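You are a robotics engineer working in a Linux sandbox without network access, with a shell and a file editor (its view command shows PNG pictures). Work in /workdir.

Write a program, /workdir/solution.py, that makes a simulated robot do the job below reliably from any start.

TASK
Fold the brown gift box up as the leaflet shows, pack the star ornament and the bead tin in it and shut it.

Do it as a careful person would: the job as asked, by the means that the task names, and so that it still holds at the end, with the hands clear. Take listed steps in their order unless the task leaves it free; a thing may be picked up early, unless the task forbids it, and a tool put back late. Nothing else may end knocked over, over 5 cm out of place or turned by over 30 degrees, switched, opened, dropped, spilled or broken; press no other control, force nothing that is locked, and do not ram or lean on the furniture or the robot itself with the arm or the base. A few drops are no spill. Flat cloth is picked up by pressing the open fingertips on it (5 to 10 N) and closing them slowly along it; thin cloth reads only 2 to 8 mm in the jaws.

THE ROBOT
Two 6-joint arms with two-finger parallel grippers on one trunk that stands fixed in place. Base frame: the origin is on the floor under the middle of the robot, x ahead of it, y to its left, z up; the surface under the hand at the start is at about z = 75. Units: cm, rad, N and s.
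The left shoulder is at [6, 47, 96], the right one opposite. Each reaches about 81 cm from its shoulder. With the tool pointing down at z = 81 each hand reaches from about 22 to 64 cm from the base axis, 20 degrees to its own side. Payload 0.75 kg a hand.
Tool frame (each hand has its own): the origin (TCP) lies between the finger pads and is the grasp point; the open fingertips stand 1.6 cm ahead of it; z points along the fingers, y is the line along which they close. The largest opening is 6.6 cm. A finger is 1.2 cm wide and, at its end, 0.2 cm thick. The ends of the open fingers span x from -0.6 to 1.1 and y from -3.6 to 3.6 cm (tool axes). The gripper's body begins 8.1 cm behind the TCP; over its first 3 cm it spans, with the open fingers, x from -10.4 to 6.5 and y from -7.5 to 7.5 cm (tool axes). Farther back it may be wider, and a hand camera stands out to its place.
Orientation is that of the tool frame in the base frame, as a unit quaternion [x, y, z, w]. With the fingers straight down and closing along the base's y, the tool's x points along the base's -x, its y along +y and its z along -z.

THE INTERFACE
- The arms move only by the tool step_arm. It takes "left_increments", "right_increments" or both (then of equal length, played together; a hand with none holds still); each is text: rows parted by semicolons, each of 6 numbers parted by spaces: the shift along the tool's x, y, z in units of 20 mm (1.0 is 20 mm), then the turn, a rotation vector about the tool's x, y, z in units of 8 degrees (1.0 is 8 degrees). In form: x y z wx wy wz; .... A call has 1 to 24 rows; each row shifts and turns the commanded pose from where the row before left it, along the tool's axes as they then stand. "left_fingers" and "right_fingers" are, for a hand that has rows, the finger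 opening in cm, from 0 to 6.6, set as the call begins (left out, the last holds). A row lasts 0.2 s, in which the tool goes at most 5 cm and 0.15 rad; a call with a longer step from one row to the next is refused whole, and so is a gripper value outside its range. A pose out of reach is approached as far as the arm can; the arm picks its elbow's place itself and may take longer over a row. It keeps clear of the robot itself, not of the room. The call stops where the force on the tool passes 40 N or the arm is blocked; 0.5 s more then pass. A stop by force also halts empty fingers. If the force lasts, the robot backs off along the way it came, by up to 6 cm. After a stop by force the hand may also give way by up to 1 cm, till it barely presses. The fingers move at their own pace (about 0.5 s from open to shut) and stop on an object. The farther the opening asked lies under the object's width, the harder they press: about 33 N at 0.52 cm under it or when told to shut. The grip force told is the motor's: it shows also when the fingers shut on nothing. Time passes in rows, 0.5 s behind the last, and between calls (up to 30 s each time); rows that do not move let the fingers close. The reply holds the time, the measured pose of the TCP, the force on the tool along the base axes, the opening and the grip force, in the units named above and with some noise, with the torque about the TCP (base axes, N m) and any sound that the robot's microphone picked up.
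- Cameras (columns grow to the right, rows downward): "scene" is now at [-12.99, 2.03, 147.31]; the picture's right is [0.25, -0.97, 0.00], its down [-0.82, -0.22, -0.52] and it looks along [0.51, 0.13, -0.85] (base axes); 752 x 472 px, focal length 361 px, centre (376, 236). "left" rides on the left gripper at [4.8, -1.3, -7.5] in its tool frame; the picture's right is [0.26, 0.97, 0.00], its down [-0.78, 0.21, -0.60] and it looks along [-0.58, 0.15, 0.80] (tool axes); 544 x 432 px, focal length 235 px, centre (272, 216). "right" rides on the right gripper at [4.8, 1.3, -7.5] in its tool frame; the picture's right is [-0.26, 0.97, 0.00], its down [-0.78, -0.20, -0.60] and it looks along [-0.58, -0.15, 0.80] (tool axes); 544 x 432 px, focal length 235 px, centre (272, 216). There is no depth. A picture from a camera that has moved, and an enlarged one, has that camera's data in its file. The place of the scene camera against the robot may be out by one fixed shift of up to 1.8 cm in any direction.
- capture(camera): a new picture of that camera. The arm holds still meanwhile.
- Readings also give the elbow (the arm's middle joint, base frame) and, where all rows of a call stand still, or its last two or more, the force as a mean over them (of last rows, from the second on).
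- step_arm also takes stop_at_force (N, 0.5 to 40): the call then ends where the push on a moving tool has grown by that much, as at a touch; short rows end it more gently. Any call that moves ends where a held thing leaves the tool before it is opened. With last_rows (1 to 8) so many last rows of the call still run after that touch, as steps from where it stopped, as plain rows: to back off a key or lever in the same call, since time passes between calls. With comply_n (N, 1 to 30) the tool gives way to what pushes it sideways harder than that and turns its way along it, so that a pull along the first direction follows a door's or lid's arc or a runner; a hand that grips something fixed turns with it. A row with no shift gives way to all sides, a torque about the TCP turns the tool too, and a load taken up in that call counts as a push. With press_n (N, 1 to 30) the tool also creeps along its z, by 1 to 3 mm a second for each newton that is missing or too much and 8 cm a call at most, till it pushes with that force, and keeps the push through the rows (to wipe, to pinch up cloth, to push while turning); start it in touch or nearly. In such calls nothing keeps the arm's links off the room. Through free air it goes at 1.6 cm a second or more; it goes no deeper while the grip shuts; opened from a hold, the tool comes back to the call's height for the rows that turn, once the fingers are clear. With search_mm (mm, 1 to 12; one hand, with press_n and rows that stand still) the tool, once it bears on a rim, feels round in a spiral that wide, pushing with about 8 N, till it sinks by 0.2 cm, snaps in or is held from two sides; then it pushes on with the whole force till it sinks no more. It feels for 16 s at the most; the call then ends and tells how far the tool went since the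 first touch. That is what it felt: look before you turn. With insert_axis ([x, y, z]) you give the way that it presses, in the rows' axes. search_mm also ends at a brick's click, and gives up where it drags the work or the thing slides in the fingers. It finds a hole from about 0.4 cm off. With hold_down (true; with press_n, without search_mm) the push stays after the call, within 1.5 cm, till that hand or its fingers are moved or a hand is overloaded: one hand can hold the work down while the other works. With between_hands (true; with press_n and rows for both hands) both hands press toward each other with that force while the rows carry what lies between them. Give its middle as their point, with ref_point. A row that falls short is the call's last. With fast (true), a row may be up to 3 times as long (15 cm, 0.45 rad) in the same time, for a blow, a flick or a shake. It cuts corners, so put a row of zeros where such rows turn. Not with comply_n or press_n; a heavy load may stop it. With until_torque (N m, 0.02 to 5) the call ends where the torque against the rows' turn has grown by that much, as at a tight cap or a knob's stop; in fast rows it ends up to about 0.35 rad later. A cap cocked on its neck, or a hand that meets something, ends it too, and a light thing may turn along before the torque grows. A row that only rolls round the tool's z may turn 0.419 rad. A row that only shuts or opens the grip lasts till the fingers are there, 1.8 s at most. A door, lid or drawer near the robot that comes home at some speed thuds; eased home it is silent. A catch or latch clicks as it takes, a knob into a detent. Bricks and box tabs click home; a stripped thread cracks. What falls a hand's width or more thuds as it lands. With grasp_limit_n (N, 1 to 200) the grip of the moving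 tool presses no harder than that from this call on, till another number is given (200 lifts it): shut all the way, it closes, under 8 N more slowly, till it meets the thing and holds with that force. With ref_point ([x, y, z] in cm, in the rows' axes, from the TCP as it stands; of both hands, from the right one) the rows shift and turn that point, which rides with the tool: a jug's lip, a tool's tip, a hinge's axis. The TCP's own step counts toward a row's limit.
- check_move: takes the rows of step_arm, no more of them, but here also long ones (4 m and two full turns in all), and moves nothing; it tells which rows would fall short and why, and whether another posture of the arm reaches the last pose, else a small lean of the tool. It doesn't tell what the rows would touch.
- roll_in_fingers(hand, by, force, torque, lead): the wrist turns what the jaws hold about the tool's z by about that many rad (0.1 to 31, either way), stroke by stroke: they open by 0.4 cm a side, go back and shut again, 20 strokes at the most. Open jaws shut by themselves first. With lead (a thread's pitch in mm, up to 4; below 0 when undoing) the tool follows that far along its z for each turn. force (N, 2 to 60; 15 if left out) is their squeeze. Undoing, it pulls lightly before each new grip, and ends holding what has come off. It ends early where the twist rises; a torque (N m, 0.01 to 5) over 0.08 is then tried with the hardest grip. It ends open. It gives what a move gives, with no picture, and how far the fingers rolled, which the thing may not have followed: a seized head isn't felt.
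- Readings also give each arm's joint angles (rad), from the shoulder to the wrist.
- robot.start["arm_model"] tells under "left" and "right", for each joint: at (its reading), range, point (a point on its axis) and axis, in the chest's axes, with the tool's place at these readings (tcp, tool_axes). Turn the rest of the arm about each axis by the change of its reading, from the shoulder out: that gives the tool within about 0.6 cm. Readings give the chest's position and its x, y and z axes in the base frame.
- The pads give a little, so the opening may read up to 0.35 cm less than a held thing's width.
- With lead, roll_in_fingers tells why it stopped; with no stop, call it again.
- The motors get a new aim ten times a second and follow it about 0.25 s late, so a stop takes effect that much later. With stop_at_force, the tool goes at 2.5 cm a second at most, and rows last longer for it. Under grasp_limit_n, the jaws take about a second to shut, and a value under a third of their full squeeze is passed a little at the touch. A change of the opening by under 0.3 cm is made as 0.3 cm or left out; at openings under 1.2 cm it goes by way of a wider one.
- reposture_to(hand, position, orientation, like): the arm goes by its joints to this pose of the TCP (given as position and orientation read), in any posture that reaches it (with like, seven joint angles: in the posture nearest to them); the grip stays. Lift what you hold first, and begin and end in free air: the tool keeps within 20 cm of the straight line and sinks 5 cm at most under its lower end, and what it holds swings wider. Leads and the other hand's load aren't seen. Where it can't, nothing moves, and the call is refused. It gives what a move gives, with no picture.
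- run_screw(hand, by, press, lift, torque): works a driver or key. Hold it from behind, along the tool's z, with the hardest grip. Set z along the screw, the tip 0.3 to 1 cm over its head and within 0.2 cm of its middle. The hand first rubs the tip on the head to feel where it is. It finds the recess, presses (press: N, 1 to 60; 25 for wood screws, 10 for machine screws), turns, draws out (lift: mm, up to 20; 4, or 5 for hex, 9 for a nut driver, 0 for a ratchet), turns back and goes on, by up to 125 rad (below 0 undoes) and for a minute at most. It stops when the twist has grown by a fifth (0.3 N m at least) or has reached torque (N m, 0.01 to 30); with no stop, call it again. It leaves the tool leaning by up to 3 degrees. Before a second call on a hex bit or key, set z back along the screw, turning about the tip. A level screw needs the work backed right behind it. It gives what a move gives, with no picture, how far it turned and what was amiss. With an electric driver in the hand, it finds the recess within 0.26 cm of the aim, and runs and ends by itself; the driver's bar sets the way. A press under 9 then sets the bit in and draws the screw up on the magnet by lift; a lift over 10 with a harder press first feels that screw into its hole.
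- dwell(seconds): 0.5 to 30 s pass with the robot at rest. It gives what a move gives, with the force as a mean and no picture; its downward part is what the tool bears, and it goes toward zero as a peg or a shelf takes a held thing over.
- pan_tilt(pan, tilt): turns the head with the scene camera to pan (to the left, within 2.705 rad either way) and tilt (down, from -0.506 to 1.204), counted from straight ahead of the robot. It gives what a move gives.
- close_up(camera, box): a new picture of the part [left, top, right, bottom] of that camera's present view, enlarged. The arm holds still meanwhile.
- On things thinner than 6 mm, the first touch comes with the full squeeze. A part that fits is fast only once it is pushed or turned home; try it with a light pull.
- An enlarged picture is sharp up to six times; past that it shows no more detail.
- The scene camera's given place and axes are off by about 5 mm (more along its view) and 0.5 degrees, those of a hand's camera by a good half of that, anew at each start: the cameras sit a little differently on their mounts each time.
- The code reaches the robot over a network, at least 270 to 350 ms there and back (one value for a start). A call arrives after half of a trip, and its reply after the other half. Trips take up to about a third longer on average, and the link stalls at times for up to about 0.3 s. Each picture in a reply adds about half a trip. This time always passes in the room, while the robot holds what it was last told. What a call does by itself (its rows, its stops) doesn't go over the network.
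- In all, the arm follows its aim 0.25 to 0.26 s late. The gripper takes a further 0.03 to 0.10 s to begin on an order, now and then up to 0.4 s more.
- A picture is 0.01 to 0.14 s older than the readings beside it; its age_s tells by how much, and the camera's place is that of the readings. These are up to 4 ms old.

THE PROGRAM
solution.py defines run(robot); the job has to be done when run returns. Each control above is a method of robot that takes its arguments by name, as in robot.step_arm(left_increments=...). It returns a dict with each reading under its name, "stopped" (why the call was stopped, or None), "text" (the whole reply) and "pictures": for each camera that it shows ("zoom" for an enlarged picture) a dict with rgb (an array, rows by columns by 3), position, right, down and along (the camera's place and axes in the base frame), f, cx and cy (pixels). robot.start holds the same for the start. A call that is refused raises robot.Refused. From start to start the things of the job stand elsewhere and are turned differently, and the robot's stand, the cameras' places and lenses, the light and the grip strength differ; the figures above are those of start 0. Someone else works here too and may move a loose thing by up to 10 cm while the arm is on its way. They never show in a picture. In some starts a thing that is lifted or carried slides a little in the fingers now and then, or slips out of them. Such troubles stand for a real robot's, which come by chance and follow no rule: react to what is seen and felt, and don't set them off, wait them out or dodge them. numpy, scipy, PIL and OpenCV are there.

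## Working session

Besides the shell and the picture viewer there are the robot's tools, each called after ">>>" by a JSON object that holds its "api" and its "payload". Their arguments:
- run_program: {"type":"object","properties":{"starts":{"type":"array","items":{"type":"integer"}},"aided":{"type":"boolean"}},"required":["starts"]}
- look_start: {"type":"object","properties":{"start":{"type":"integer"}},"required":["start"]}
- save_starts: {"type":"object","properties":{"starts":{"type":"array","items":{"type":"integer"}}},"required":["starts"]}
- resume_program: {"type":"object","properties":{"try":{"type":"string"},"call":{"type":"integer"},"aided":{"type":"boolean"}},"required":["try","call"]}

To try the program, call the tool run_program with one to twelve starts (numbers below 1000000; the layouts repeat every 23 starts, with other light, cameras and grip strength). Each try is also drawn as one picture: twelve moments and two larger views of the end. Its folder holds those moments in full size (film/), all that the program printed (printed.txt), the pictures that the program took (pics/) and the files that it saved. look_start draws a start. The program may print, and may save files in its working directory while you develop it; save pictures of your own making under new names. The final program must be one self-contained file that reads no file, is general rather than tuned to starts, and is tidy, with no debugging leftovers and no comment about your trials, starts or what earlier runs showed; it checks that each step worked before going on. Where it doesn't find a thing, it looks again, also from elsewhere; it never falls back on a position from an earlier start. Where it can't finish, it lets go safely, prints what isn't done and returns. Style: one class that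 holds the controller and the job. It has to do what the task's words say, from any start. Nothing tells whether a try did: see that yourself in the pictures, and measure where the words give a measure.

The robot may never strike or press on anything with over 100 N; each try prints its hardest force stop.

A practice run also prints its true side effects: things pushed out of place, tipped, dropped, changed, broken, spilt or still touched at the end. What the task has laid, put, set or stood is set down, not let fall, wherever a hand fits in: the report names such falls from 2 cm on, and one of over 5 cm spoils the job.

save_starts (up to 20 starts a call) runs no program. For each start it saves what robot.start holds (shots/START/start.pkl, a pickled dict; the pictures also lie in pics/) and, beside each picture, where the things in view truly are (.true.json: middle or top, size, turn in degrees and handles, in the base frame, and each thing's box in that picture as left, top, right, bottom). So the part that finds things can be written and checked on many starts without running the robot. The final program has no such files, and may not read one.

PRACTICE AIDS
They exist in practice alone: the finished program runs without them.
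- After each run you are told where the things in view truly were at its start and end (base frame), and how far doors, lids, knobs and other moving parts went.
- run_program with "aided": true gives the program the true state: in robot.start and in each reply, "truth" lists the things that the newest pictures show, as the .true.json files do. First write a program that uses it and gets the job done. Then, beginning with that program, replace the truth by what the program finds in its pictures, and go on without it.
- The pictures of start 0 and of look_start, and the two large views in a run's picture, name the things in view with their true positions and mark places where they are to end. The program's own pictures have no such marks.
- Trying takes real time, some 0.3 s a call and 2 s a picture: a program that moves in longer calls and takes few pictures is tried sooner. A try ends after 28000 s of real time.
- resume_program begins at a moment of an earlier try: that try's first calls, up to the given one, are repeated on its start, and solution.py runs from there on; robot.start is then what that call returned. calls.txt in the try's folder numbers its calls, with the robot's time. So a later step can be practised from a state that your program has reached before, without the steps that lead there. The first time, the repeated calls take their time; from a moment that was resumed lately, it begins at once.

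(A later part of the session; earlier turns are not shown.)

```bash
cd /workdir; cat src/f_job.py
```

```text
    # ------------------------------------------------------------------------ what the steps have in common

    def locked(self):
        return self.angle('front') > 80 and self.angle('top', 'inner') > 145

    def attempt(self, aim, action, *arguments):
        try:
            action(*arguments)
        except RuntimeError as trouble:
            print(f'Trying to {aim}: {trouble}.')
            return False
        return True

    def let_go(self):
        for hand in self.engaged[::-1]:
            self.attempt('let go', self.withdraw, hand)

    def clear_away(self):
        for hand in HANDS * 2:
            self.attempt('clear away', self.park, hand)

    def review(self):
        """Let go, the hand that came last first, and look at the box from where the hands are and from above."""
        self.let_go()
        views = [self.snap(hand) for hand in HANDS if not self.parked(hand)]
        self.clear_away()
        view, stayed = self.look_down()
        self.refit([view] + views * stayed, searching=True)

    def insist(self, goal, lack, step, tries):
        """Do a step till the pictures show that nothing is lacking; each near miss earns a little leniency."""
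        leniency = 0
        for _ in range(tries):
            if lack() <= leniency:
                return True
            leniency = min(leniency + 1.5, LENIENCY) if lack() < 10 else 0
            if not self.attempt(goal, step) and self.chosen:
                self.stages[self.chosen[0]].used[self.chosen[1]] += 1
            self.review()
        return lack() <= LENIENCY

    def reach(self, way, tip, jaws, searching=False):
        """Bring a hand to where its work begins, and make sure that the box is still where it was."""
        self.withdraw(way.hand)
        self.arms[way.hand].flip = way.flip
        tool = self.tool_for(way.hand, tip)
        centres, radii = (part[:-2 * len(FINGER)] for part in arm_balls(way.hand, tool, jaws))
        if clearance(centres, radii, self.obstacles + [TABLE]) < -.7:
            raise RuntimeError(f'there is no room for the {way.hand} hand')
        self.travel(way.hand, tool, jaws)
        views = [self.snap(way.hand)]
        if not self.engaged:
            view, stayed = self.look_down()
            if not stayed:
                raise RuntimeError('the box has moved')
            views.append(view)
        elif searching:
            views.append(self.snap('scene'))
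        self.refit(views, searching)
        return views[0]

    def take(self, way, grip, jaws=2.5, depth=2.1, thickness=(.1, .6)):
        """Clasp a panel; `grip` gives the tip frame by the estimate as it then stands."""
        self.reach(way, back_off(grip(), depth + 2.5), jaws)
        self.settle(way.hand, back_off(grip(), depth + .7))
        self.go(way.hand, grip(), pace=1.5)
        self.seize(way.hand, *thickness)

    def hold_front(self, way):
        self.take(way, lambda: front_grip(way), depth=3.6, thickness=(.55, 1.3))

    def bear_on(self, way, spot, force):
        self.reach(way, back_off(spot, 5), 0)
        self.settle(way.hand, above(spot, .8))
        self.go(way.hand, spot, (spot, down(force)), pace=1.2)

    def overbend(self, hand, name, grip, top, rest):
        """Card springs back, so take a crease well past its place, let it set there and ease it back."""
        start = self.angle(name)
        self.expect({name: rest})
        self.go(hand, *[grip(angle) for angle in np.linspace(start, top, 12)])
        self.pause(5)
        self.go(hand, *[grip(angle) for angle in np.linspace(top, rest + 2, 7)])

    # ------------------------------------------------------------------------ the steps

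    def look_round(self):
        """Find the mat and the flat box, and learn from it how each arm's readings err."""
        for hand in HANDS:
            self.travel(hand, PARKED[hand], WIDE)
        self.locate()
        self.refit(self.look_down()[:1])
        self.survey()
        for hand in HANDS:
            view = self.overlook(hand, self.state[PLACE][:2])
            for spans in ((6, 6, 12), (1.5, 1.5, 4)):
                self.sight_box(view, spans)
            self.refit([view])
            self.park(hand)
        self.plan()

    def overlook(self, hand, spot):
        """A picture of a spot on the table, taken by a hand from well above."""
        heading = np.degrees(np.arctan2(*(SHOULDER[hand][:2] - spot)[::-1]))
        poses = (shift(*spot, MAT_HEIGHT) @ rz(heading) @ shift(back, 0, 19) @ ry(back - 10) @ rz(180) @ DOWN
                 for back in range(10, 40, 4))
        self.travel(hand, next((pose for pose in poses if self.solve(hand, pose)[1] > 3), PARKED[hand]), WIDE)
        return self.snap(hand)

    def pinch(self, name, angle, way):
        """Break a crease of the flat card: one finger bears on this side of it, the other prises the edge up.

        The card is thin, so each finger first feels how high it lands, which tells the roll that sets both down.
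        """
        hand, rise, span = way.hand, LENGTHS[name] * sin(angle), LENGTHS[name] * cos(angle)
        jaws, press = span + 1.25, down(15 if angle > 6 else 20)

        def pivot(height, roll, opening=jaws):
            return astride(name, way, -.5, height, roll, -opening / 2)

        def touch(pose, finger):
            self.go(hand, pose, (pose, press), pace=.5, wait=1)
            return apply(self.tip(hand, True), [(0, finger, 0)])[0, 2] - TIP_HALF_WIDTH * abs(sin(way.lean))

        self.reach(way, pivot(rise + 3, 0), WIDE)
        self.settle(hand, pivot(rise + 1.3, -2), jaws=jaws)
        mat = touch(pivot(jaws * sin(7), -7), jaws / 2)
        card = touch(pivot(mat + CARD, 2), -jaws / 2)
        sag = (self.tip(hand, True) - self.tip(hand))[2, 1]
        level = np.clip(np.degrees((mat - card) / jaws - sag), -6, 1) - .2 + min(angle, 10) / 4
        self.go(hand, (pivot(card, level), press))
        self.expect({name: .5 * angle + 20})
        squeeze = dict(jaws=span - .9, grasp_limit_n=7 if angle < 2.5 else 11)
        self.go(hand, *[(pivot(card, level, jaws - closed), press) for closed in np.linspace(0, .85, 5)], wait=1, **squeeze)
        caught, rolls = self.opening(hand), level + np.r_[np.linspace(.6, 3, 5), np.linspace(4.5, 24, 9), np.linspace(27.6, 43, 5)]
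        if caught > span - .4:
            self.go(hand, *[(pivot(card + .004 * roll, roll, min(caught, span + .6)), press) for roll in rolls], **squeeze)
            self.pause(2.5)
        self.go(hand, above(self.tip(hand), 1.3), jaws=self.opening(hand), pace=.7)
        self.go(hand, above(self.tip(hand), .5), pivot(4.5, 0), jaws=WIDE, free=True)
        self.engaged.remove(hand)

    def gather(self, name, way):
        """Shut the jaws round a side that is partly up, so that it rises between them."""
        self.reach(way, astride(name, way, 2, 6), WIDE)
        hand, angle, length = way.hand, self.angle(name), LENGTHS[name]
        rise, span = length * sin(angle), length * cos(angle)
        foot = astride(name, way, -.4, .3, 0, -span / 2 - .55)
        self.settle(hand, above(foot, rise + .5), jaws=span + 1.1)
        self.go(hand, foot, (foot, down(6)), pace=.7)
        self.expect({name: 50})
        self.arms[hand].gripping = True
        self.go(hand, (astride(name, way, -.2, .3, 0, -span / 2), down(6)), jaws=0, grasp_limit_n=10, wait=3)
        self.go(hand, *[astride(name, way, (length - rise / sin(a) / 2) * cos(a), .25 + .9 * (length * sin(a) - rise))
                        for a in np.linspace(angle, 90, 9)], jaws=0, grasp_limit_n=20, pace=.5, wait=2)
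        self.seize(hand)

    def fold_side(self, name):
        angle, bending = self.angle(name), self.stages['bend', name]
        if angle < 22:
            return self.pinch(name, angle, *self.begin(('pinch', name)))
        if angle < 62:
            way, = self.begin(('pinch', name), bending.table.min(0))
            self.survey()
            self.gather(name, way)
            out = self.tip(way.hand, measured=True)[2, 3] - CARD / 2
            self.haul(way.hand, bending.table[(slice(None), *way.index)] + bending.later)
        else:
            (way,), out = self.begin(('bend', name)), 3.
            self.take(way, lambda: side_grip(name, way, self.angle(name)))
        self.expect({name: 80})
        self.go(way.hand, *[side_grip(name, way, angle, out) for angle in np.linspace(90, 130, 6)],
                (side_grip(name, way, SIDE_BEND, out), down(16)))
        self.pause(5)
        self.go(way.hand, *[side_grip(name, way, angle, out) for angle in np.linspace(130, 82, 7)])
        self.haul(way.hand, bending.later)

    def fold_ear(self, name):
        side = PANELS[name].parent
        if self.locked():
            way, holder = self.begin(('ear again', name))
            self.hold_front(holder)
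        else:
            way, holder = self.begin(('ear', name))
            self.bear_on(holder, finger_on(holder, CARD), 8)
        self.take(way, lambda: ear_grip(name, way, self.angle(name), self.angle(side)))
        upright = max(86, self.angle(side))
        self.overbend(way.hand, name, lambda angle: ear_grip(name, way, angle, upright), EAR_BEND, 86)

    def loosen_inner(self):
        self.pinch('inner', self.angle(*ROLLED), *self.begin(('pinch', 'inner')))

    def curl_front(self):
        """Curl the inner wall over, then raise the front wall by it while the other hand keeps the base down."""
        raising = self.stages['raise', ]
        way, = self.begin(('curl',), raising.table.min(0))
        self.survey()
        self.take(way, lambda: inner_grip(way, [self.angle(name) for name in ROLLED]), 2.2, 1.9)
        self.expect(dict(top=15, inner=58))
        self.go(way.hand, *[inner_grip(way, angles) for angles in CURL[:3]], pace=1)
        self.haul(way.hand, raising.table[(slice(None), *way.index)] + raising.later, .1)
        self.go(way.hand, *[(inner_grip(way, angles), down(3)) for angles in CURL[3:]], pace=1)
        self.expect(dict(zip(ROLLED, CURL[-1])))
        _, holder = self.choose(('raise',), held=way)[0]
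        self.bear_on(holder, finger_on(holder, CARD), 12)
        self.expect(dict(front=26, top=3, inner=52))
        self.go(way.hand, *[(inner_grip(way, angles), 5 * face(angles[0])) for angles in RAISE], pace=1)
        self.pause(3.5)
        self.go(way.hand, inner_grip(way, (24, 10, 46)), pace=1)
        self.withdraw(way.hand)

    def push_front(self):
        """Push the front wall upright from below, so that its crease sets further."""
        way, holder = self.begin(('push',))
        self.bear_on(holder, finger_on(holder, CARD), 12)
        self.reach(way, above(front_push(way, max(self.angle('front') - 8, 9), 8.9), 3), 0)
        start = self.angle('front')
        under = max(start - 8, 9)
        self.settle(way.hand, front_push(way, under, 7.9), front_push(way, under, 5.9))
        self.expect(dict(front=49))
        self.go(way.hand, front_push(way, under), *[(front_push(way, angle), force * face(angle)) for angle, force
                                                    in zip(np.linspace(start, 86, 8), (1, 4, 5, 5, 5, 5, 5, 5))], pace=1)
        self.pause(4)
        self.go(way.hand, (front_push(way, 70), 3 * face(70)), front_push(way, 55), front_push(way, 40), front_push(way, 40, 7.9))

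    def stand_sides(self, way):
        """Hold both sides upright: the jaws bear on the back ears' sloping corners and squeeze them together."""
        self.reach(way, above(over_ears(way, self.shape()), 4), WIDE)
        corners, lean = over_ears(way, self.shape()), 92 - self.angle('left side', 'right side') / 2
        self.settle(way.hand, above(corners, .8))
        self.go(way.hand, corners, (corners, down(14)), pace=.4, wait=1)
        drift = 0
        for sink in 4.6 * np.radians(np.linspace(0, lean, int(max(lean, 0) / 3) + 2)[1:]):
            drift += .7 * (self.tip(way.hand, measured=True) - corners)[1, 3]
            self.go(way.hand, (shift(0, -drift, -sink) @ corners, down(14)), jaws=WIDE - 2 * sink, wait=2, grasp_limit_n=7)
        self.expect({'left side': 90, 'right side': 90})

    def roll_front(self):
        """Roll the inner wall over the ears, squeeze it against the front wall and press its tabs home."""
        way, clamp, presser = self.begin(('roll',))
        self.stand_sides(clamp)
        self.reach(way, shift(0, 2.5, .5) @ rolling(way, *ROLL[0]), ROLL[0][4])
        self.settle(way.hand, shift(y=1.2) @ rolling(way, *ROLL[0]))
        self.expect(dict(zip(ROLLED, ROLL[-1])))
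        self.arms[way.hand].gripping = True
        for step in ROLL:
            *_, jaws, inward, downward = step
            self.go(way.hand, (rolling(way, *step), (0, -inward, -downward)), jaws=jaws, pace=1, swing=4, wait=3, grasp_limit_n=200)
        self.seize(way.hand, .55, 1.7)
        spot = finger_on(presser, 5.8)
        self.reach(presser, above(spot, 2.5), 0)
        self.expect(dict.fromkeys(ROLLED, 90))
        self.clicks = 0
        for aside in (0, -.35, .35):
            aim = shift(y=aside) @ spot
            self.settle(presser.hand, above(aim, .7))
            self.go(presser.hand, aim, (above(aim, -.4), down(15)), wait=1)
            self.go(way.hand, (self.tip(way.hand) if aside else above(self.tip(way.hand), -.3), down(6)), jaws=0, grasp_limit_n=11, wait=4)
            for force in (22, 30, 35):
                self.go(presser.hand, (above(aim, -.4), down(force)), wait=4)
                if self.clicks and force > 22:
                    return self.grip(way.hand, 2.5, 7)
            self.grip(way.hand, 0)
            self.go(presser.hand, aim, above(aim, 1.2))
        raise RuntimeError('the tabs have not clicked')

    def fold_front(self):
        if self.angle('front') < 16:
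            self.curl_front()
        elif self.angle('front') < 42:
            self.push_front()
        else:
            self.roll_front()

    def fold_back(self):
        """One hand tips the box so that the other can take the flap, and by it raises the back wall and creases the lid."""
        way, holder = self.begin(('back',))
        hand, first = way.hand, lowering(*(self.angle(name) for name in ('back', 'lid', 'flap')))
        self.hold_front(holder)
        grip = self.tip(holder.hand)
        self.arms[hand].flip = way.flip
        self.travel(hand, self.tool_for(hand, back_off(flap_grip(way, *first[0]), 7)), 6.4)
        self.expect(dict(back=41, lid=12, flap=0))
        try:
            self.go(holder.hand, *[tilted(tilt) @ grip for tilt in np.linspace(0, first[0][0], 6)], swing=4)
            self.settle(hand, back_off(flap_grip(way, *first[0]), 3.7))
            self.go(hand, flap_grip(way, *first[0]), pace=1.5)
            self.seize(hand)
            self.go_together({hand: [flap_grip(way, *angles) for angles in first],
                              holder.hand: [tilted(angles[0]) @ grip for angles in first]}, 9, 20)
        except RuntimeError:
            self.withdraw(hand)
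            self.go(holder.hand, grip, swing=3)
            raise
        for path in (ERECT, CREASE_LID[:-1]):
            self.go(hand, *[flap_grip(way, *angles) for angles in path], pace=2.5)
            self.pause(4)
        self.go(hand, flap_grip(way, *CREASE_LID[-1]), pace=2.5)

    def fold_wing(self, name):
        way, holder = self.begin(('wing', name))
        self.hold_front(holder)
        self.take(way, lambda: wing_grip(name, way, self.shape(), self.angle(name)), 3, 1.6)
        self.expect(dict(flap=-10))
        self.overbend(way.hand, name, lambda angle: wing_grip(name, way, self.shape(), angle), WING_BEND, 90)

    def fold_flap(self):
        way, holder = self.begin(('flap',))
        self.hold_front(holder)
        self.take(way, lambda: flap_grip(way, 0, *(self.angle(name) for name in ('back', 'lid', 'flap'))), 3, 2.4)
        ahead = [angles for angles in FOLD_FLAP if angles[3] > self.angle('flap') + 8]
        self.expect(dict(back=41, lid=13, flap=65))
        for path, pull, seconds in ((ahead, 5, 4), (LIFT_LID, 3, 2.5)):
            self.go(way.hand, *[(flap_grip(way, *angles), pull * face(90 - sum(angles[1:3]))) for angles in path], pace=2)
            self.pause(seconds)
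        self.go(way.hand, flap_grip(way, 0, 44, 12, 68), pace=2)

    def seek(self, name):
        """Look for a thing all over the mat: from the head, then in the box and round it with the hands."""
        self.survey()
        middle, spans = (*self.mat.mean(0), 0), np.ptp(self.mat, axis=0) / 2 + 4
        found = self.find_thing(name, self.snap('scene', grid(*(self.mat.T + (-5, 5)), [MAT_HEIGHT])), middle, spans)
        for hand, aside in (('left', 0), ('left', 20), ('right', -20)):
            if found is None:
                found = self.find_thing(name, self.overlook(hand, self.state[PLACE][:2] + (0, aside)), middle, spans)
                self.park(hand)
        if found is None:
            raise RuntimeError('it is not to be seen')
        self.things[name] = found
        return lying(found.place, found.height)

    def packed(self, name):
        found = self.things.get(name)
        return found is not None and np.abs(apply(inverse(self.box()), [(*found.place[:2], 0)])[0, :2]).max() < 6

    def pack(self, name):
        thing, pose = THINGS[name], self.seek(name)
        if self.packed(name):
            return
        fixed = self.obstacles[len(self.clutter):]
        effort = [self.strain(hand, self.state[None, PLACE], fetching(thing, inverse(self.box()) @ pose), fixed).min() for hand in HANDS]
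        self.begin(('seat', name), np.array(effort)[:, None])
        fetch = fetching(thing, inverse(self.box()) @ pose, self.shape())
        costs = np.vstack([self.strain(hand, self.state[None, PLACE], fetch, fixed) for hand in HANDS])
        way = way_of(fetch, *np.unravel_index(costs.argmin(), costs.shape))
        hand, found = way.hand, self.things[name]

        def grip():
            return inverse(self.box()) @ lying(found.place, found.height) @ thing_grip(thing, way)

        view = self.reach(way, back_off(grip(), 7), WIDE)
        for _ in range(2):
            before, found = found, self.find_thing(name, view, found.place, (11, 11))
            if found is None or np.linalg.norm((found.place - before.place)[:2]) > 2.5:
                raise RuntimeError('it has moved')
            self.settle(hand, above(grip(), 2.6))
            view = self.snap(hand)
        self.go(hand, grip(), pace=1.2)
        self.seize(hand, *thing.width, force=14)
        self.go(hand, above(grip(), 2.5), pace=1.5)
        self.seize(hand, *thing.width, force=14)
        self.go(hand, above(grip(), 6.2), seated(thing, way, 6.3), pace=2)
        self.settle(hand, seated(thing, way, 1.2))
        self.go(hand, seated(thing, way), (seated(thing, way), down(4)), pace=.6)
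        self.grip(hand, self.opening(hand) + .9)
        self.go(hand, above(self.tip(hand), 6), free=True)
        self.engaged.remove(hand)
        self.arms[hand].gripping = self.arms[hand].holding = False
        seat = place_of(self.box() @ shift(thing.seat, -.2))
        self.things[name] = self.find_thing(name, self.snap(hand), seat, (4, 4))

    def steady_front(self, way):
        """Press the front wall's tabs fully home once more, then bear on it from where the lid will not come."""
        self.bear_on(way, top_press(way), 32)
        self.pause(1.5)
        self.go(way.hand, top_press(way), above(top_press(way), 1.5))
        self.settle(way.hand, above(front_press(way), 1.5), above(front_press(way), .8))
        self.go(way.hand, front_press(way), (front_press(way), down(16)), pace=1.2)

    def tuck_flap(self, way, pusher, push):
        """One finger curls the flap in while the other draws the lid down after it; the pushing hand backs them."""
        self.reach(way, tucking(way, 'flap', 56, self.angle('flap'), 2.3, gap=3), TUCK_JAWS, searching=True)
        lid, flap = self.angle('lid'), self.angle('flap')
        self.expect(dict(back=45, lid=24, flap=75))
        if lid < 45:
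            raise RuntimeError('a wing has caught on a side')
        self.settle(way.hand, tucking(way, 'flap', lid, flap, 2.3, gap=1))
        path = [(lid, angle, 2.3) for angle in np.linspace(flap, TUCK_BEND, 3)]
        path += [(angle, TUCK_BEND, (TUCK_JAWS * sin(angle + TUCK_SLOPE) - .19) / sin(TUCK_BEND))
                 for angle in (62, 68, 73, 77, 80) if angle > lid]
        for step in path:
            force = tuck_force(*step, flap) + down(2 * (step[0] > lid))
            self.go_together({way.hand: [(tucking(way, 'flap', *step), force)],
                              pusher.hand: [(push[0], push[1] - (0, .8 * force[1], 0))]}, pace=.5)
        self.go_together({way.hand: [(tucking(way, 'lid', 80, 0, 12.94, 60), down(2)), (tucking(way, 'lid', 81, 0, 12.94, 75), down(3))],
                          pusher.hand: [push]}, swing=3)
        self.press_lid(way)

    def press_lid(self, way):
        """One finger pushes the lid down till the other meets the front wall, so that it ends level."""
        self.unsure.update(back=45, lid=24, flap=75)
        self.expect(dict(back=90, lid=89, flap=90))
        level = tucking(way, 'lid', 90, 0, 12.7, 90)
        self.go(way.hand, (tucking(way, 'lid', 82, 0, 12.8, 90), down(2)), (level, down(3)), (level, down(12)), pace=.5, swing=3, wait=6)

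    def shut(self):
        """Push the back wall upright and the lid over till the wings have entered, then tuck the flap in."""
        way, presser, tucker = self.begin(('shut',))
        if self.angle('back', 'lid') > 165:
            self.reach(tucker, tucking(tucker, 'lid', 70, 0, 12.8, 90), TUCK_JAWS)
            self.settle(tucker.hand, tucking(tucker, 'lid', self.angle('back', 'lid') - 93, 0, 12.8, 90))
            return self.press_lid(tucker)
        self.steady_front(presser)

        def first():
            return self.angle('back'), self.angle('lid'), 11.5, max(17, self.angle('back', 'lid') - 32), 0

        self.reach(way, back_off(lid_push(way, *first(), gap=1.2), 2.5), SWING_JAWS)
        self.settle(way.hand, lid_push(way, *first(), gap=.8))
        path = [first()] + [step for step in SWING if step[0] + step[1] > self.angle('back', 'lid') + 8]
        self.expect(dict(back=90, lid=55))
        steps = [(lid_push(way, *step), step[4] * face(-step[0] - step[1]) + down(step[4] / 4)) for step in path]
        try:
            self.go(way.hand, *steps, pace=.6)
            push = steps[-1][0], steps[-1][1] - (0, 1.5, 0)
            self.go(way.hand, push)
            self.go(presser.hand, front_press(presser), shift(0, 3.7, 3) @ front_press(presser))
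            self.engaged.remove(presser.hand)
            del self.unsure['back']
            self.tuck_flap(tucker, way, push)
        finally:
            self.withdraw(tucker.hand)
            back = [lid_push(way, *step, gap=.6) for step in path[::-1]]
            self.go(way.hand, *[tip for tip in back if tip[1, 3] < self.tip(way.hand)[1, 3]], pace=1.2)

    # ------------------------------------------------------------------------ the job

    def goals(self):
        """The job in the leaflet's order: each goal with what it lacks, the step toward it and the tries it may take."""
        def crease(name, way, least, step, tries=4):
            return f'fold the {name} {way}', lambda: least - self.angle(name), partial(step, name), tries

        def thing(name):
            return f'pack the {name}', lambda: BARRED * (not self.packed(name)), partial(self.pack, name), 7

        return [*(crease(f'{side} side', 'up', 77, self.fold_side, 12) for side in SIDES),
                *(crease(f'{side} back ear', 'in', 82, self.fold_ear) for side in SIDES),
                ('loosen the inner wall', lambda: 24 - self.angle(*ROLLED), self.loosen_inner, 9),
                *(crease(f'{side} front ear', 'in', 82, self.fold_ear) for side in SIDES),
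                ('fold the front up and roll it in', lambda: BARRED * (not self.locked()), self.fold_front, 9),
                *(crease(f'{side} back ear', 'clear of the back', 84, self.fold_ear) for side in SIDES),
                ('fold the back up', lambda: 33 - self.angle('back'), self.fold_back, 4),
                *(crease(f'{side} wing', 'in', 88, self.fold_wing) for side in SIDES),
                ('fold the flap in', lambda: max(57 - self.angle('flap'), 45 - self.angle('back', 'lid')), self.fold_flap, 4),
                *map(thing, THINGS),
                ('shut the lid', lambda: 176 - self.angle('back', 'lid'), self.shut, 5)]

    def run(self):
        goals = self.goals()
        try:
            self.look_round()
            while goals and self.insist(*goals[0]):
                del goals[0]
        except RuntimeError as trouble:
            print(f'Stopped: {trouble}.')
        self.let_go()
        self.clear_away()
        print('Not done: ' + '; '.join(goal[0] for goal in goals) if goals else 'The box is folded, packed and shut.')


def run(robot):
    GiftBoxJob(robot).run()
```

```bash
cd /workdir; cat src/b2_pictures.py src/d_vision.py; cat devrun.py; cat tools/lg.sh
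```

```text
# ---------------------------------------------------------------------------- pictures

# The outlines of the open fingers' ends in the right hand's picture, and the middles of their tips in the tool frame.
FINGER_OUTLINES = np.array([[(150, 211), (191, 185), (200, 203), (192, 245)], [(385, 149), (342, 146), (342, 168), (362, 206)]], float)
FINGER_TIPS = np.array([(.38, -3.33, 1.6), (.38, 3.33, 1.6)])


def ramp(values, zero, one):
    return np.clip((values - zero) / (one - zero), 0, 1)


def develop(camera, picture):
    """A picture's geometry, and maps of its brightness and of the colours that matter."""
    rgb = cv2.GaussianBlur(picture['rgb'].astype(np.float32), (0, 0), .7) + 4
    red, green, blue = np.moveaxis(np.log(rgb), -1, 0)
    warm, yellow = red - green, red - blue
    grey = ramp(np.abs(warm), .24, .16) * ramp(np.abs(yellow), .3, .2)
    robot = cv2.morphologyEx(((grey > .5) | (rgb.max(-1) < 36)).astype(np.uint8), cv2.MORPH_OPEN, np.ones((5, 5)))
    pose = shift(*picture['position'])
    pose[:3, :3] = np.column_stack([picture[axis] for axis in ('right', 'down', 'along')])
    return Record(camera=camera, pose=pose, focus=picture['f'], centre=np.array([picture['cx'], picture['cy']]) - .5,
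                  size=rgb.shape[1::-1], light=rgb.mean(-1), warmth=rgb[..., 0] - rgb[..., 1],
                  card=ramp(yellow, .18, .28) * ramp(warm, -.08, .02) * ramp(warm, .55, .42),
                  green=ramp(warm, -.14, -.26) * ramp(green - blue, -.05, .05),
                  silver=grey * ramp(rgb.mean(-1), 70, 105), red=ramp(warm, .4, .6) * ramp(green - blue, .45, .3),
                  open=1 - cv2.dilate(robot, np.ones((7, 7))).astype(np.float32))


def project(view, to_camera, points):
    local = apply(to_camera, points)
    return view.centre + view.focus * local[..., :2] / np.maximum(local[..., 2:], .01)


def sample(image, seen):
    if not seen.size:
        return np.zeros(seen.shape[:-1], np.float32)
    flat = np.clip(seen, -9, 9999).astype(np.float32).reshape(len(seen), -1, 2)
    return cv2.remap(image, flat, None, cv2.INTER_LINEAR).reshape(seen.shape[:-1])


def clip_near(outline, near=1.):
    """The part of a polygon that lies in front of the camera."""
    kept = []
    for a, b in zip(outline, np.roll(outline, -1, 0)):
        if a[2] > near:
            kept.append(a)
        if (a[2] > near) != (b[2] > near):
            kept.append(a + (b - a) * (near - a[2]) / (b[2] - a[2]))
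    return np.array(kept)


def first_hit(frames, eye, points, own):
    """How far behind each point its line of sight first meets another panel than its own."""
    to_panel = inverse(frames)
    start, end = apply(to_panel, [eye]), apply(to_panel, points)
    part = (np.sign(start[..., 2]) * CARD / 2 - start[..., 2]) / (end[..., 2] - start[..., 2] + 1e-9)
    x, y = np.moveaxis((start + (end - start) * part[..., None])[..., None, :2], -1, 0)
    a, b = OUTLINES[:, None], np.roll(OUTLINES, -1, 1)[:, None]
    crossed = ((a[..., 1] > y) != (b[..., 1] > y)) & (
        x < a[..., 0] + (b[..., 0] - a[..., 0]) * (y - a[..., 1]) / (b[..., 1] - a[..., 1] + 1e-9))
    hit = (crossed.sum(-1) % 2 == 1) & (part > 0) & (np.arange(len(frames))[:, None] != own)
    return np.where(hit, (part - 1) * np.linalg.norm(points - eye, axis=1), np.inf).min(0)


def edge_scores(view, seen, bare, cut_face):
    """How much each line of pixels looks like the outer edge of a piece of card.

    Against the mat the colour tells. Against other card only the shading does, at both rims of the cut face.
    """
    light, warmth, card, unmasked = (sample(image, seen).mean(-1) for image in (view.light, view.warmth, view.card, view.open))
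    level = np.roll(light, 1, 1) + np.roll(light, -1, 1) + 20
    colour = np.maximum(0, (np.roll(warmth, 1, 1) - np.roll(warmth, -1, 1)) / level / .14)
    shade = np.abs(np.roll(light, 1, 1) - np.roll(light, -1, 1)) / level
    shade = shade / (shade + .035) * (1 - np.minimum(colour, 1)) * np.roll(card, 2, 1)
    inner_rim = np.take_along_axis(shade, np.maximum(np.arange(shade.shape[1]) - cut_face, 0), 1)
    score = np.where(bare[:, None], np.maximum(colour, .3 * (shade + inner_rim)), .6 * (shade + inner_rim)) * (unmasked > .9)
    score[:, :3] = score[:, -1:] = 0
    return score


def camera_mount(view):
    """The pose of a hand's camera in the tool frame, from where it shows the open fingers."""
    mirror = 1 if view.camera == 'right' else -1
    along = unit(np.array([-.5765, -.153 * mirror, .8027]))
    down = unit(np.cross(along, (-.2565 * mirror, .9665, 0)))
    mount = shift(4.82, 1.29 * mirror, -7.45)
    mount[:3, :3] = np.column_stack([np.cross(down, along), down, along])
    brightness, rows, sides = np.ascontiguousarray(np.log(view.light[:, ::mirror] + 6)), [], []
    for outline, tip in zip(FINGER_OUTLINES, FINGER_TIPS * (1, mirror, 1)):
        rim = np.linspace(outline[:-1], outline[1:], 14)[2:-2]
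        normal = unit(np.diff(outline, axis=0))[:, ::-1] * (1, -1)
        normal *= np.sign(((rim[0] - outline.mean(0)) * normal).sum(1))[:, None]
        offset = np.zeros(2)
        for span, step in ((22, 1), (1, .2)):
            offsets = offset + grid(*[np.arange(-span, span + .01, step)] * 2)[:, None, None]
            contrast = sample(brightness, offsets + rim + 1.5 * normal) - sample(brightness, offsets + rim - 1.5 * normal)
            offset = offsets[np.clip(contrast, 0, 1.2).mean((1, 2)).argmax(), 0, 0]
        column, row = outline[1:3].mean(0) + offset
        seen = (np.array([column if mirror > 0 else view.size[0] - 1 - column, row]) - view.centre) / view.focus
        ray = unit(mount[:3, :3] @ np.r_[seen, 1])
        rows.append(np.eye(3) - np.outer(ray, ray))
        sides.append(rows[-1] @ tip)
    mount[:3, 3] += np.clip(np.linalg.solve(sum(rows), sum(sides)) - mount[:3, 3], -.7, .7)
    return mount

    # ------------------------------------------------------------------------ the eyes

    def camera_pose(self, view):
        error = self.state[ERRORS[view.camera]]
        askew = twist((0, 0, 0), error[3:6])
        if view.camera == 'scene':
            return shift(*error[:3]) @ view.pose @ askew
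        mount = self.arms[view.camera].mount
        return self.tool(view.camera, view.joints) @ inverse(TIP_TO_TOOL) @ askew @ TIP_TO_TOOL @ mount

    def pixels(self, view, points):
        return project(view, inverse(self.camera_pose(view)), points)

    def snap(self, camera, around=None):
        """Take a picture; that of the scene camera is enlarged around the given points, else around the box."""
        if camera == 'scene':
            rims = np.vstack([rim_points(self.shape()), rim_points({**self.shape(), **self.unsure})])
            seen = self.pixels(self.head, apply(self.box(), rims) if around is None else around)
            low, high = seen.min(0) - 14, seen.max(0) + 14
            corners = np.r_[np.maximum(low, 0), np.minimum(high, self.head.size)]
            picture = self.call('close_up', camera=camera, box=[int(value) for value in corners])['pictures']['zoom']
        else:
            picture = self.call('capture', camera=camera)['pictures'][camera]
        view = develop(camera, picture)
        if camera != 'scene':
            view.joints = self.joints(camera)
            if self.arms[camera].mount is None:
                self.arms[camera].mount = camera_mount(view)
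        return view

    def evidence(self, view):
        """+1 for card on the mat, -1 for bare mat, 0 for what tells nothing."""
        if self.mat is None:
            return view.card - view.green
        camera, (width, height) = self.camera_pose(view), view.size
        rays = np.c_[(grid(range(0, height, 4), range(0, width, 4))[:, ::-1] + 1.5 - view.centre) / view.focus,
                     np.ones(-(-width // 4) * -(-height // 4))] @ camera[:3, :3].T
        ground = camera[:3, 3] + rays * ((camera[2, 3] - MAT_HEIGHT) / np.maximum(-rays[:, 2], 1e-3))[:, None]
        free = ((ground[:, :2] > self.mat[0] + 1) & (ground[:, :2] < self.mat[1] - 1)).all(1)
        free &= clearance(ground[:, None], 1., self.clutter) > 0
        free = cv2.resize(free.reshape(-1, -(-width // 4)).astype(np.float32), (width, height))
        return view.card * free - view.green

    def search(self, view, image, points, weights, place, height, spans, steps):
        """The place (x, y, yaw) near a guess where weighted points collect the most from an image, and that sum."""
        camera = inverse(self.camera_pose(view))
        scale = view.focus / max(5., np.linalg.norm(apply(camera, [(*place[:2], height)])))
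        for step in steps:
            soft = np.pad(cv2.GaussianBlur(image, (0, 0), max(.5, .4 * step[0] * scale)), 1)
            offsets = grid(*(np.arange(-round(span / size), round(span / size) + 1) * size
                             for span, size in zip(spans, (step[0], *step))))
            scores = []
            for part in np.array_split(offsets, len(offsets) // 2000 + 1):
                seen = project(view, camera @ lying(place + part, height), points)
                column, row = np.moveaxis(np.clip(np.rint(seen), -1, view.size).astype(int) + 1, -1, 0)
                scores.append(soft[row, column] @ weights)
            scores = np.concatenate(scores)
            best = np.argmax(scores - .002 * np.linalg.norm(offsets / (1, 1, 5), axis=1) / step[0] ** .5)
            place, spans = place + offsets[best], (step[0], step[0], min(spans[2], step[1]))
        return place, scores[best]

    def sight_box(self, view, spans):
        """Find the box roughly by its silhouette and pull the estimate toward it; tells how well it matched."""
        shape, camera = self.shape(), self.camera_pose(view)
        eye, bare = (inverse(self.box()) @ camera)[:3, 3], ~carried_by(self.unsure)[PIECES.panel]
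        for state in (shape, {**shape, **self.unsure}):
            bare &= np.isinf(first_hit(panel_frames(state), eye, rim_points(shape, -.5), -1))
        points = np.vstack([rim_points(shape, inset)[bare] for inset in (.5, -.5)])
        steps = [step for step in ((1.6, 6), (.6, 2), (.25, .8)) if step[0] < spans[0] / 2]
        place, score = self.search(view, self.evidence(view), points, np.repeat((1, -1), bare.sum()) / len(points),
                                   self.state[PLACE].copy(), MAT_HEIGHT, spans, steps)
        if view.camera == 'scene':
            self.state[PLACE] = place
            return score
        rays, prior = apply(inverse(camera) @ lying(place, MAT_HEIGHT), points), (self.state.copy(), inverse(self.spread))
        inside = (np.abs(project(view, np.eye(4), rays) / view.size - .5) < .5).all(1)
        for _ in range(3):
            camera, model = self.camera_pose(view), apply(self.box(), points[inside])
            ways = [unit(np.cross(rays[inside] @ camera[:3, :3].T, camera[:3, axis])) for axis in (0, 1)]
            self.update([(self.sensitivity(view, model, across, 0), ((camera[:3, 3] - model) * across).sum(1), np.ones(len(model)))
                         for across in ways], *prior)
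        return score

    def sensitivity(self, view, points, across, panels):
        """How far points of the box seem to move along `across` for each number of the estimate."""
        def about(pivots, axes):
            return np.einsum('ni,nki->nk', across, np.cross(axes, points[:, None] - pivots))

        frames, camera = self.box() @ panel_frames(self.shape()), self.camera_pose(view)
        rates = np.zeros((len(points), len(self.state)))
        rates[:, PLACE] = np.c_[across[:, :2], np.radians(about(frames[0, :3, 3], [(0, 0, 1)]))]
        rates[:, ANGLES] = np.radians(about(frames[1:, :3, 3], frames[1:, :3, 0])) * CARRIES[panels, 1:]
        if view.camera == 'scene':
            rates[:, ERRORS['scene']] = -np.c_[across, about(camera[:3, 3], camera[:3, :3].T)]
        else:
            error = self.state[ERRORS[view.camera]]
            tips = self.tool(view.camera, view.joints) @ inverse(TIP_TO_TOOL)
            pivots, axes = joint_axes(view.camera, view.joints + error[6:])
            rates[:, ERRORS[view.camera]] = -np.c_[across, about(tips[:3, 3], tips[:3, :3].T), about(pivots + error[:3], axes)]
        return rates

    def update(self, rows, prior, information):
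        """One Gauss-Newton step on rows of (sensitivity, offset, weight); gives the new information matrix."""
        rates, offsets, weights = (np.concatenate(part) for part in zip(*rows))
        total = information + rates.T @ (rates * weights[:, None])
        self.state += np.linalg.solve(total, rates.T @ (weights * offsets) + information @ (prior - self.state))
        return total

    def edges(self, view, shape, panels, reach):
        """Look for the visible outline pieces of some panels within about `reach` of where they should be."""
        camera, frames = self.camera_pose(view), self.box() @ panel_frames(shape)
        eye, chosen = camera[:3, 3], np.flatnonzero(panels[PIECES.panel])
        frame = frames[PIECES.panel[chosen]]
        along, outward, points = (np.einsum('nij,nj->ni', frame[:, :3, :3], part[chosen])
                                  for part in (PIECES.along, PIECES.outward, PIECES.centre))
        points = points + frame[:, :3, 3]
        across = unit(np.cross(along, points - eye))
        across *= np.sign((across * outward).sum(1))[:, None]
        slant = (frame[:, :3, 2] * across).sum(1)
        points = points + frame[:, :3, 2] * np.sign(slant)[:, None] * CARD / 2
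        cut_face = CARD * np.abs(slant) * (((eye - points) * outward).sum(1) > 0)
        depth = first_hit(frames, eye, points + .06 * across, PIECES.panel[chosen])
        distance, bare = (points - eye) @ camera[:3, 2], np.isinf(depth)
        inside = (np.abs(project(view, inverse(camera), points) / view.size - .5) < .485).all(1)
        keep = inside & (distance > 3) & (depth > -.25) & (bare | ~PIECES.crease[chosen])
        chosen, points, along, across, cut_face, distance, bare = (
            part[keep] for part in (chosen, points, along, across, cut_face, distance, bare))
        step = np.maximum(.06, distance / view.focus)[:, None]
        count = int(np.clip(2.2 * reach / .06, 3, 18)) + 7
        offsets = np.arange(-count, count + 1) * step
        lines = points[:, None] + along[:, None] * (PIECES.size[chosen, None] * np.linspace(-.4, .4, 6))[..., None]
        seen = project(view, inverse(camera), lines[:, None] + (offsets[..., None] * across[:, None])[:, :, None])
        score = edge_scores(view, seen, bare, np.rint(cut_face[:, None] / step).astype(int))
        peak = (score[:, 1:-1] >= score[:, :-2]) & (score[:, 1:-1] > score[:, 2:])
        gated = score[:, 1:-1] * peak * np.exp(-.5 * (offsets[:, 1:-1] / np.maximum(reach, 1.2 * step)) ** 2)
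        rows, best = np.arange(len(score)), gated.argmax(1) + 1
        before, at, after = (score[rows, best + k] for k in (-1, 0, 1))
        offset = offsets[rows, best] + step[:, 0] * np.clip(.5 * (before - after) / np.minimum(before - 2 * at + after, -1e-6), -.5, .5)
< truncated lines 246-268 >
...ne in apply(camera, corners):
            outline = clip_near(outline)
            if len(outline):
                cv2.fillPoly(mask, [np.rint(8 * project(view, np.eye(4), outline)).astype(np.int32)], 1, shift=3)
        distance = np.linalg.norm(apply(camera, self.box()[None, :3, 3]))
        return cv2.sumElems(evidence * mask)[0] * (distance / view.focus) ** 2

    def scan(self, views):
        """Try the unsure creases at all their angles, from how they should be and from how they were; keep the best."""
        names, expected = [name for name in NAMES if name in self.unsure], self.shape()
        evidence = [self.evidence(view) for view in views]

        def support(creases, shape):
            panels = carried_by(creases)
            total = -sum(min(abs(shape[name] - expected[name]), 20) for name in names) / 10
            for view, image in zip(views, evidence):
                found = self.edges(view, shape, panels, .12)
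                total += (found.size * found.open * (found.strength - .3)).sum() + .5 * self.coverage(view, shape, image)
            return total

        def improve(shape):
            for name in [name for name in names if name != 'top'] * min(len(names), 2):
                trials = [{**shape, name: angle} for angle in np.arange(-12, 97, 2.5)]
                child = {'back': 'lid', 'lid': 'flap', 'front': 'inner'}.get(name)
                if child in names:
                    trials += [{**trial, child: shape[child] + shape[name] - trial[name]} for trial in trials[::2]]
                shape = max(trials, key=partial(support, [name]))
            return shape

        starts = [expected, {**expected, **self.unsure}][:len(names)]
        self.state[ANGLES] = list(max(map(improve, starts), key=partial(support, names)).values())

    def refit(self, views, searching=False):
        """Bring the estimate up to date from pictures taken while the box lay still; a search settles the unsure creases."""
        self.doubt(PLACE, (.25, .25, 1) if self.engaged else (1, 1, 3))
        self.doubt(ANGLES, [12. if name in self.unsure and name != 'top' else 1.5 for name in NAMES[1:]])
        for view in views:
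            self.doubt(ERRORS[view.camera], 0 if view.camera == 'scene' else ARM_DRIFT)
        if searching and self.unsure:
            self.fit(views, ~carried_by(self.unsure), (.5, .3, .2))
            self.scan(views)
            self.unsure = {}
        self.spread = inverse(self.fit(views, np.ones(len(NAMES), bool), (.5, .35, .25, .18, .14, .14)))

    def locate(self):
        """Look for the box all over the mat, turning the head till it is seen."""
        for pan, tilt in ((-.15, .95), (-.45, .9), (.2, .9), (0, .7)):
            self.call('pan_tilt', pan=pan, tilt=tilt)
            self.state[PLACE] = 0
            if self.survey():
                self.state[PLACE] = (*self.mat.mean(0), 0)
                if self.sight_box(self.head, (*np.ptp(self.mat, axis=0) / 2 - 5, 180)) > LEAST_MATCH:
                    return
        raise RuntimeError('the box is not to be seen')

    def look_down(self):
        """A picture from the head in which the box has been sighted, and whether the box lay where it was thought to."""
        stayed = True
        for _ in range(3):
            before, view = self.state[PLACE].copy(), self.snap('scene')
            if self.sight_box(view, (13, 13, 30)) < LEAST_MATCH:
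                self.clear_away()
                self.locate()
            elif np.abs((self.state[PLACE] - before) / (1.5, 1.5, 5)).max() < 1:
                break
            stayed = False
        return view, stayed

    def survey(self):
        """Find the mat and what else lies on it; whatever is beyond its sides counts as occupied."""
        self.head = view = develop('scene', self.call('capture', camera='scene')['pictures']['scene'])
        xs, ys = np.arange(18, 90, .5), np.arange(-75, 55, .5)
        seen = self.pixels(view, grid(xs, ys, [MAT_HEIGHT])).reshape(len(xs), len(ys), 2)
        green = cv2.morphologyEx((sample(view.green, seen) > .5).astype(np.uint8), cv2.MORPH_CLOSE, np.ones((3, 3)))
        _, labels, stats, _ = cv2.connectedComponentsWithStats(green)
        rows, columns = np.nonzero(green.astype(bool) & (stats[labels, cv2.CC_STAT_AREA] > 200))
        if not len(rows):
            return False
        self.mat = np.percentile(np.c_[xs[rows], ys[columns]], (.3, 99.7), axis=0)
        (near, right), (far, left) = self.mat
        self.clutter = []
        if self.state[PLACE].any():
            ground = grid(xs, ys, [MAT_HEIGHT])
            rays = unit(ground - self.camera_pose(view)[:3, 3])
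            box = clearance((ground[:, None] - rays[:, None] * np.arange(0, 26, 1.5)[:, None]), 1.1,
                            panel_blocks(self.shape(), self.box())) < 0
            other = ((ground[:, :2] > self.mat[0] + .7) & (ground[:, :2] < (min(far, 62), left - .7))).all(1) & ~box
            other = other.reshape(green.shape) & ~green.astype(bool)
            other = cv2.morphologyEx(other.astype(np.uint8), cv2.MORPH_OPEN, np.ones((5, 5)))
            for contour in cv2.findContours(other, cv2.RETR_EXTERNAL, cv2.CHAIN_APPROX_SIMPLE)[0]:
                centre, size, yaw = cv2.minAreaRect(np.c_[xs[contour[:, 0, 1]], ys[contour[:, 0, 0]]].astype(np.float32))
                half = np.array(size) / 2 + .3
                self.clutter.append(block((*-half, -1), (*half, 2.4), shift(*centre, MAT_HEIGHT) @ rz(yaw)))
        self.obstacles = self.clutter + [
            block((-99, -199, 0), (19, 199, 84.5)), block((72, -199, 0), (199, 199, 140)),
            block((30, -199, 0), (199, right - 2, 85)), block((0, left + 1, 0), (199, 199, 81))]
        return True

    def find_thing(self, name, view, guess, spans):
        """Where the star or the tin is seen, with the height that it stands at, or None."""
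        thing = THINGS[name]
        turns = 36 if name == 'star ornament' else 0
        place, height = np.array(guess, float), MAT_HEIGHT + BOARD_HEIGHT
        for steps in ([(.7, 12), (.2, 4)], [(.2, 3), (.07, 1)]):
            place, score = self.search(view, getattr(view, thing.colour), *thing.marks, place, height, (*spans, turns), steps)
            height, spans, turns = self.floor(place), (.8, .8), min(turns, 6)
        return Record(place=place, height=height, score=score) if score > .45 else None

    def floor(self, place):
        """The height of what lies under a place: the base of the box, the board or the mat."""
        point = np.array([(*place[:2], MAT_HEIGHT)])
        if np.abs(apply(inverse(self.box()), point)[0, :2]).max() < 7.6:
            return MAT_HEIGHT + CARD
        boards = [part for part in self.clutter if part[2][:2].max() > 6.5]
        return MAT_HEIGHT + BOARD_HEIGHT * (clearance(point, 0, boards) < 0)
"""Development wrapper: logs, checkpoints, and (aided) repairs the estimate from the truth."""
import sys,os,pickle,time,copy,traceback; sys.path.insert(0,'/workdir')
from final import *
np.set_printoptions(precision=1,suppress=True,linewidth=220)
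TN={'front':'front wall','top':'wall top','inner':'inner wall','back':'back wall','flap':'lid flap','right wing':'right lid wing','left wing':'left lid wing'}
SHORT=dict(zip(NAMES,'base front top inner back lid flap Rs Rf Rb Rw Ls Lf Lb Lw'.split()))
def parse(truths):
    T={}
    for t in truths:
        for k in t or (): T[k['name']]=k
    ang={n:T['brown gift box '+TN.get(n,n)]['now'] for n in NAMES[1:] if 'brown gift box '+TN.get(n,n) in T}
    b=T.get('brown gift box'); place=None
    if b: place=np.array([*b['centre'][:2],b['yaw']%360-180])
    return Record(angles=ang,place=place,tilt=b and b.get('tilt'),things={n:T[n] for n in THINGS if n in T},raw=T)
class Dev(GiftBoxJob):
    REPAIR=True; STOP=None; DETAIL=(); LOUD=False
    def __init__(s,robot):
        super().__init__(robot); s.calls=0; s.nfit=0; s.t0=time.time(); s.known={}; s.step=''; s.last_truth=robot.start.get('truth')
    def say(s,*a,quiet=False):
        for f in [open('log.txt','a')]+[sys.stdout]*(not quiet and s.LOUD): print('[%d %.0fs]'%(s.calls,s.reply['time_s']),*a,flush=True,file=f)
    def hands(s): return ' '.join('%s op %.2f/%.0f r%.1f tip %s miss %s F %s'%(h[0],s.opening(h),s.reply[h+'_grasp_force'],np.degrees(np.arcsin(s.tip(h,True)[2,1])),np.array2string(s.tip(h,True)[:3,3],precision=2),(s.tip(h,True)-s.tip(h))[:3,3],np.round(s.box()[:3,:3].T@s.reply[h+'_ft_force']).astype(int)) for h in s.engaged)
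    def attempt(s,aim,action,*a):
        def f():
            try: action(*a)
            except RuntimeError as e: s.say('TROUBLE',aim,e,'@',[l.name for l in traceback.extract_tb(e.__traceback__)][2:],quiet=True); raise
        return super().attempt(aim,f)
    def call(s,control,**a):
        s.calls+=1; r=super().call(control,**a)
        if r.get('pictures'): s.last_pic=next(iter(r['pictures'].values())); s.last_truth=r.get('truth')
        extra=[l for l in r['text'].split('\n') if l and not l.startswith(('time_s','left_','right_','chest','head pan','left joints','right joints','stops so far'))]
        if extra and control in('step_arm','dwell'): s.say('TEXT',' | '.join(extra)[:110])
        return r
    def snap(s,camera,around=None):
        v=super().snap(camera,around); v.raw=s.last_pic; v.truth=s.last_truth; return v
    def allowed(s,*a):
        s.calls+=1; ok=super().allowed(*a)
        if not ok: s.say('route refused')
        return ok
    def pause(s,seconds):
        super().pause(seconds); s.peek('held')
    def peek(s,tag,force=False):
        if not(force or any(d in s.step for d in s.DETAIL)): return
        h=s.engaged[-1] if s.engaged else 'left'; v=s.snap(h); T=parse([v.truth]); s.npeek=getattr(s,'npeek',0)+1
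        cv2.imwrite('p%03d.png'%s.npeek,v.raw['rgb'][...,::-1])
        s.say('peek',s.npeek,tag,T.place,T.tilt,' '.join('%s=%.0f'%(SHORT[n],a) for n,a in T.angles.items() if abs(a-s.known.get(n,0))>1.5),'|',s.hands(),quiet=True)
        s.known.update({n:a for n,a in T.angles.items() if abs(a-s.known.get(n,0))>1.5})
    def send(s,*a,**o):
        super().send(*a,**o)
        if s.engaged and not s.free:
            if any(d+'!' in s.DETAIL for d in s.step.split()): s.peek('go',True)
            else: s.say('  move',s.hands(),quiet=True)
    free=False
    def play(s,rows,jaws,free=False,**o):
        s.free=free
        try: super().play(rows,jaws,free,**o)
        finally: s.free=False
    def settle(s,*a,**k):
        d,s.DETAIL=s.DETAIL,()
        try: super().settle(*a,**k)
        finally: s.DETAIL=d
    def refit(s,views,searching=False):
        released=searching
        s.nfit+=1; T=parse([v.truth for v in sorted(views,key=lambda v:v.camera)])
        rec=dict(state=s.state.copy(),spread=s.spread.copy(),unsure=dict(s.unsure),mat=s.mat,clutter=s.clutter,mount={h:s.arms[h].mount for h in HANDS},engaged=list(s.engaged),
                 views=[dict(camera=v.camera,joints=getattr(v,'joints',None),truth=v.truth,pic={k:(cv2.imencode('.png',x)[1] if k=='rgb' else x) for k,x in v.raw.items()}) for v in views],step=s.step,known=dict(s.known),released=released)
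        t=time.time(); super().refit(views,released); t=time.time()-t; note=''
        if T.place is not None or T.angles:
            s.known.update(T.angles); err={n:s.angle(n)-x for n,x in T.angles.items()}; perr=s.state[PLACE]-T.place if T.place is not None else np.zeros(3)
            bad={n:e for n,e in err.items() if abs(e)>2.5 and n!='top' and not(n=='inner' and abs(e+err.get('top',0))<3)}
            note='true %s perr %s %s | '%(T.place,perr,'TILT%s'%T.tilt if T.tilt else '')+' '.join('%s=%.0f(%+.0f)'%(SHORT[n],T.angles[n],err[n]) for n in T.angles if n in rec['unsure'] or n in bad)
            if s.REPAIR and released and (max(map(abs,bad.values()),default=0)>5 or np.abs(perr/(.7,.7,2)).max()>1):
                note+=' REPAIRED'; s.state,s.spread=rec['state'].copy(),rec['spread'].copy()
                if T.place is not None: s.state[PLACE]=T.place
                s.state[ANGLES]=[s.known.get(n,s.angle(n)) for n in NAMES[1:]]
                s.spread[:17]=0; s.spread[:,:17]=0; s.doubt(slice(0,17),[.05]*3+[.3]*14)
                s.spread=inverse(s.fit(views,np.ones(len(NAMES),bool),(.8,.5,.35,.25,.18,.14)))
        else: note='est %s '%s.state[PLACE]+' '.join('%s=%.0f'%(SHORT[n],s.angle(n)) for n in NAMES if n in rec['unsure'])
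        rec['after']=s.state.copy(); pickle.dump(rec,open('fit%03d.pkl'%s.nfit,'wb'))
        s.say('fit',s.nfit,''.join(v.camera[0] for v in views),'%.0fs'%t,note)
    def begin(s,key,extra=0.):
        ways=super().begin(key,extra); s.step=' '.join(key)
        s.say('BEGIN',s.step,s.state[PLACE],'cost %.1f'%s.choose(key,extra)[1],[' '.join('%s'%v if k=='hand' else '%g'%v for k,v in vars(w).items() if k!='index') for w in ways]); return ways
    def haul(s,hand,*a):
        p=s.state[PLACE].copy(); super().haul(hand,*a); s.say('haul',hand,p,'->',s.state[PLACE])
    def find_thing(s,name,view,*a):
        f=super().find_thing(name,view,*a); T=parse([view.truth]).things.get(name); s.nthing=getattr(s,'nthing',0)+1
        cv2.imwrite('t%02d.png'%s.nthing,view.raw['rgb'][...,::-1])
        s.say('thing',s.nthing,name,view.camera,f and (f.place,f.height,round(float(f.score),2)),T and (T['centre'],T['yaw'],T['tilt'])); return f
    def checkpoint(s):
        st={k:v for k,v in s.__dict__.items() if k not in('robot','stages','reply','last_pic','head','places')}
        st['head']=Record(camera='scene',pose=s.head.pose,focus=s.head.focus,centre=s.head.centre,size=s.head.size)
        st['reply']={k:v for k,v in s.reply.items() if k!='pictures'}; st['goal']=s.goal_index
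        pickle.dump(st,open('ck%d.pkl'%s.calls,'wb'))
    def insist(s,goal,lack,step,tries):
        s.goal_index=[g[0] for g in s.goals()].index(goal)
        if s.goal_index<getattr(s,'first_goal',0): return True
        if s.STOP and s.STOP in goal: return False
        def logged():
            s.checkpoint(); s.say('GOAL',goal,'lack %.0f'%lack(),'real %.0f'%(time.time()-s.t0)); step()
        return super().insist(goal,lack,logged,min(tries,getattr(s,'TRIES',99)))
    def look_round(s):
        if not getattr(s,'resume',None): return super().look_round()
        st=pickle.load(open(s.resume,'rb')); s.first_goal=st.pop('goal'); st.pop('t0'); [st.pop(k,None) for k in list(st) if k.isupper() or k in('resume','first_goal')]; s.__dict__.update(st); s.unsure={}
        for a in s.arms.values(): a.__dict__.setdefault('holding',False)
        s.plan()
def launch(robot,**o):
    d=Dev(robot); d.__dict__.update(o)
    try: d.run()
    except Exception: traceback.print_exc(file=sys.stdout)
    d.LOUD=True; d.say('END real %.0f'%(time.time()-d.t0))
#!/bin/bash
# lg.sh run from-regex [to-regex] : compact log
awk -v a="$2" -v b="${3:-NEVER}" '$0~a{p=1} p&&$0~b{exit} p' /workdir/runs/$1/log.txt | grep -v GOAL | sed -e 's/  */ /g' -e 's/\[ /[/g' -e 's/ \]/]/g' | cut -c1-${W:-170}
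```

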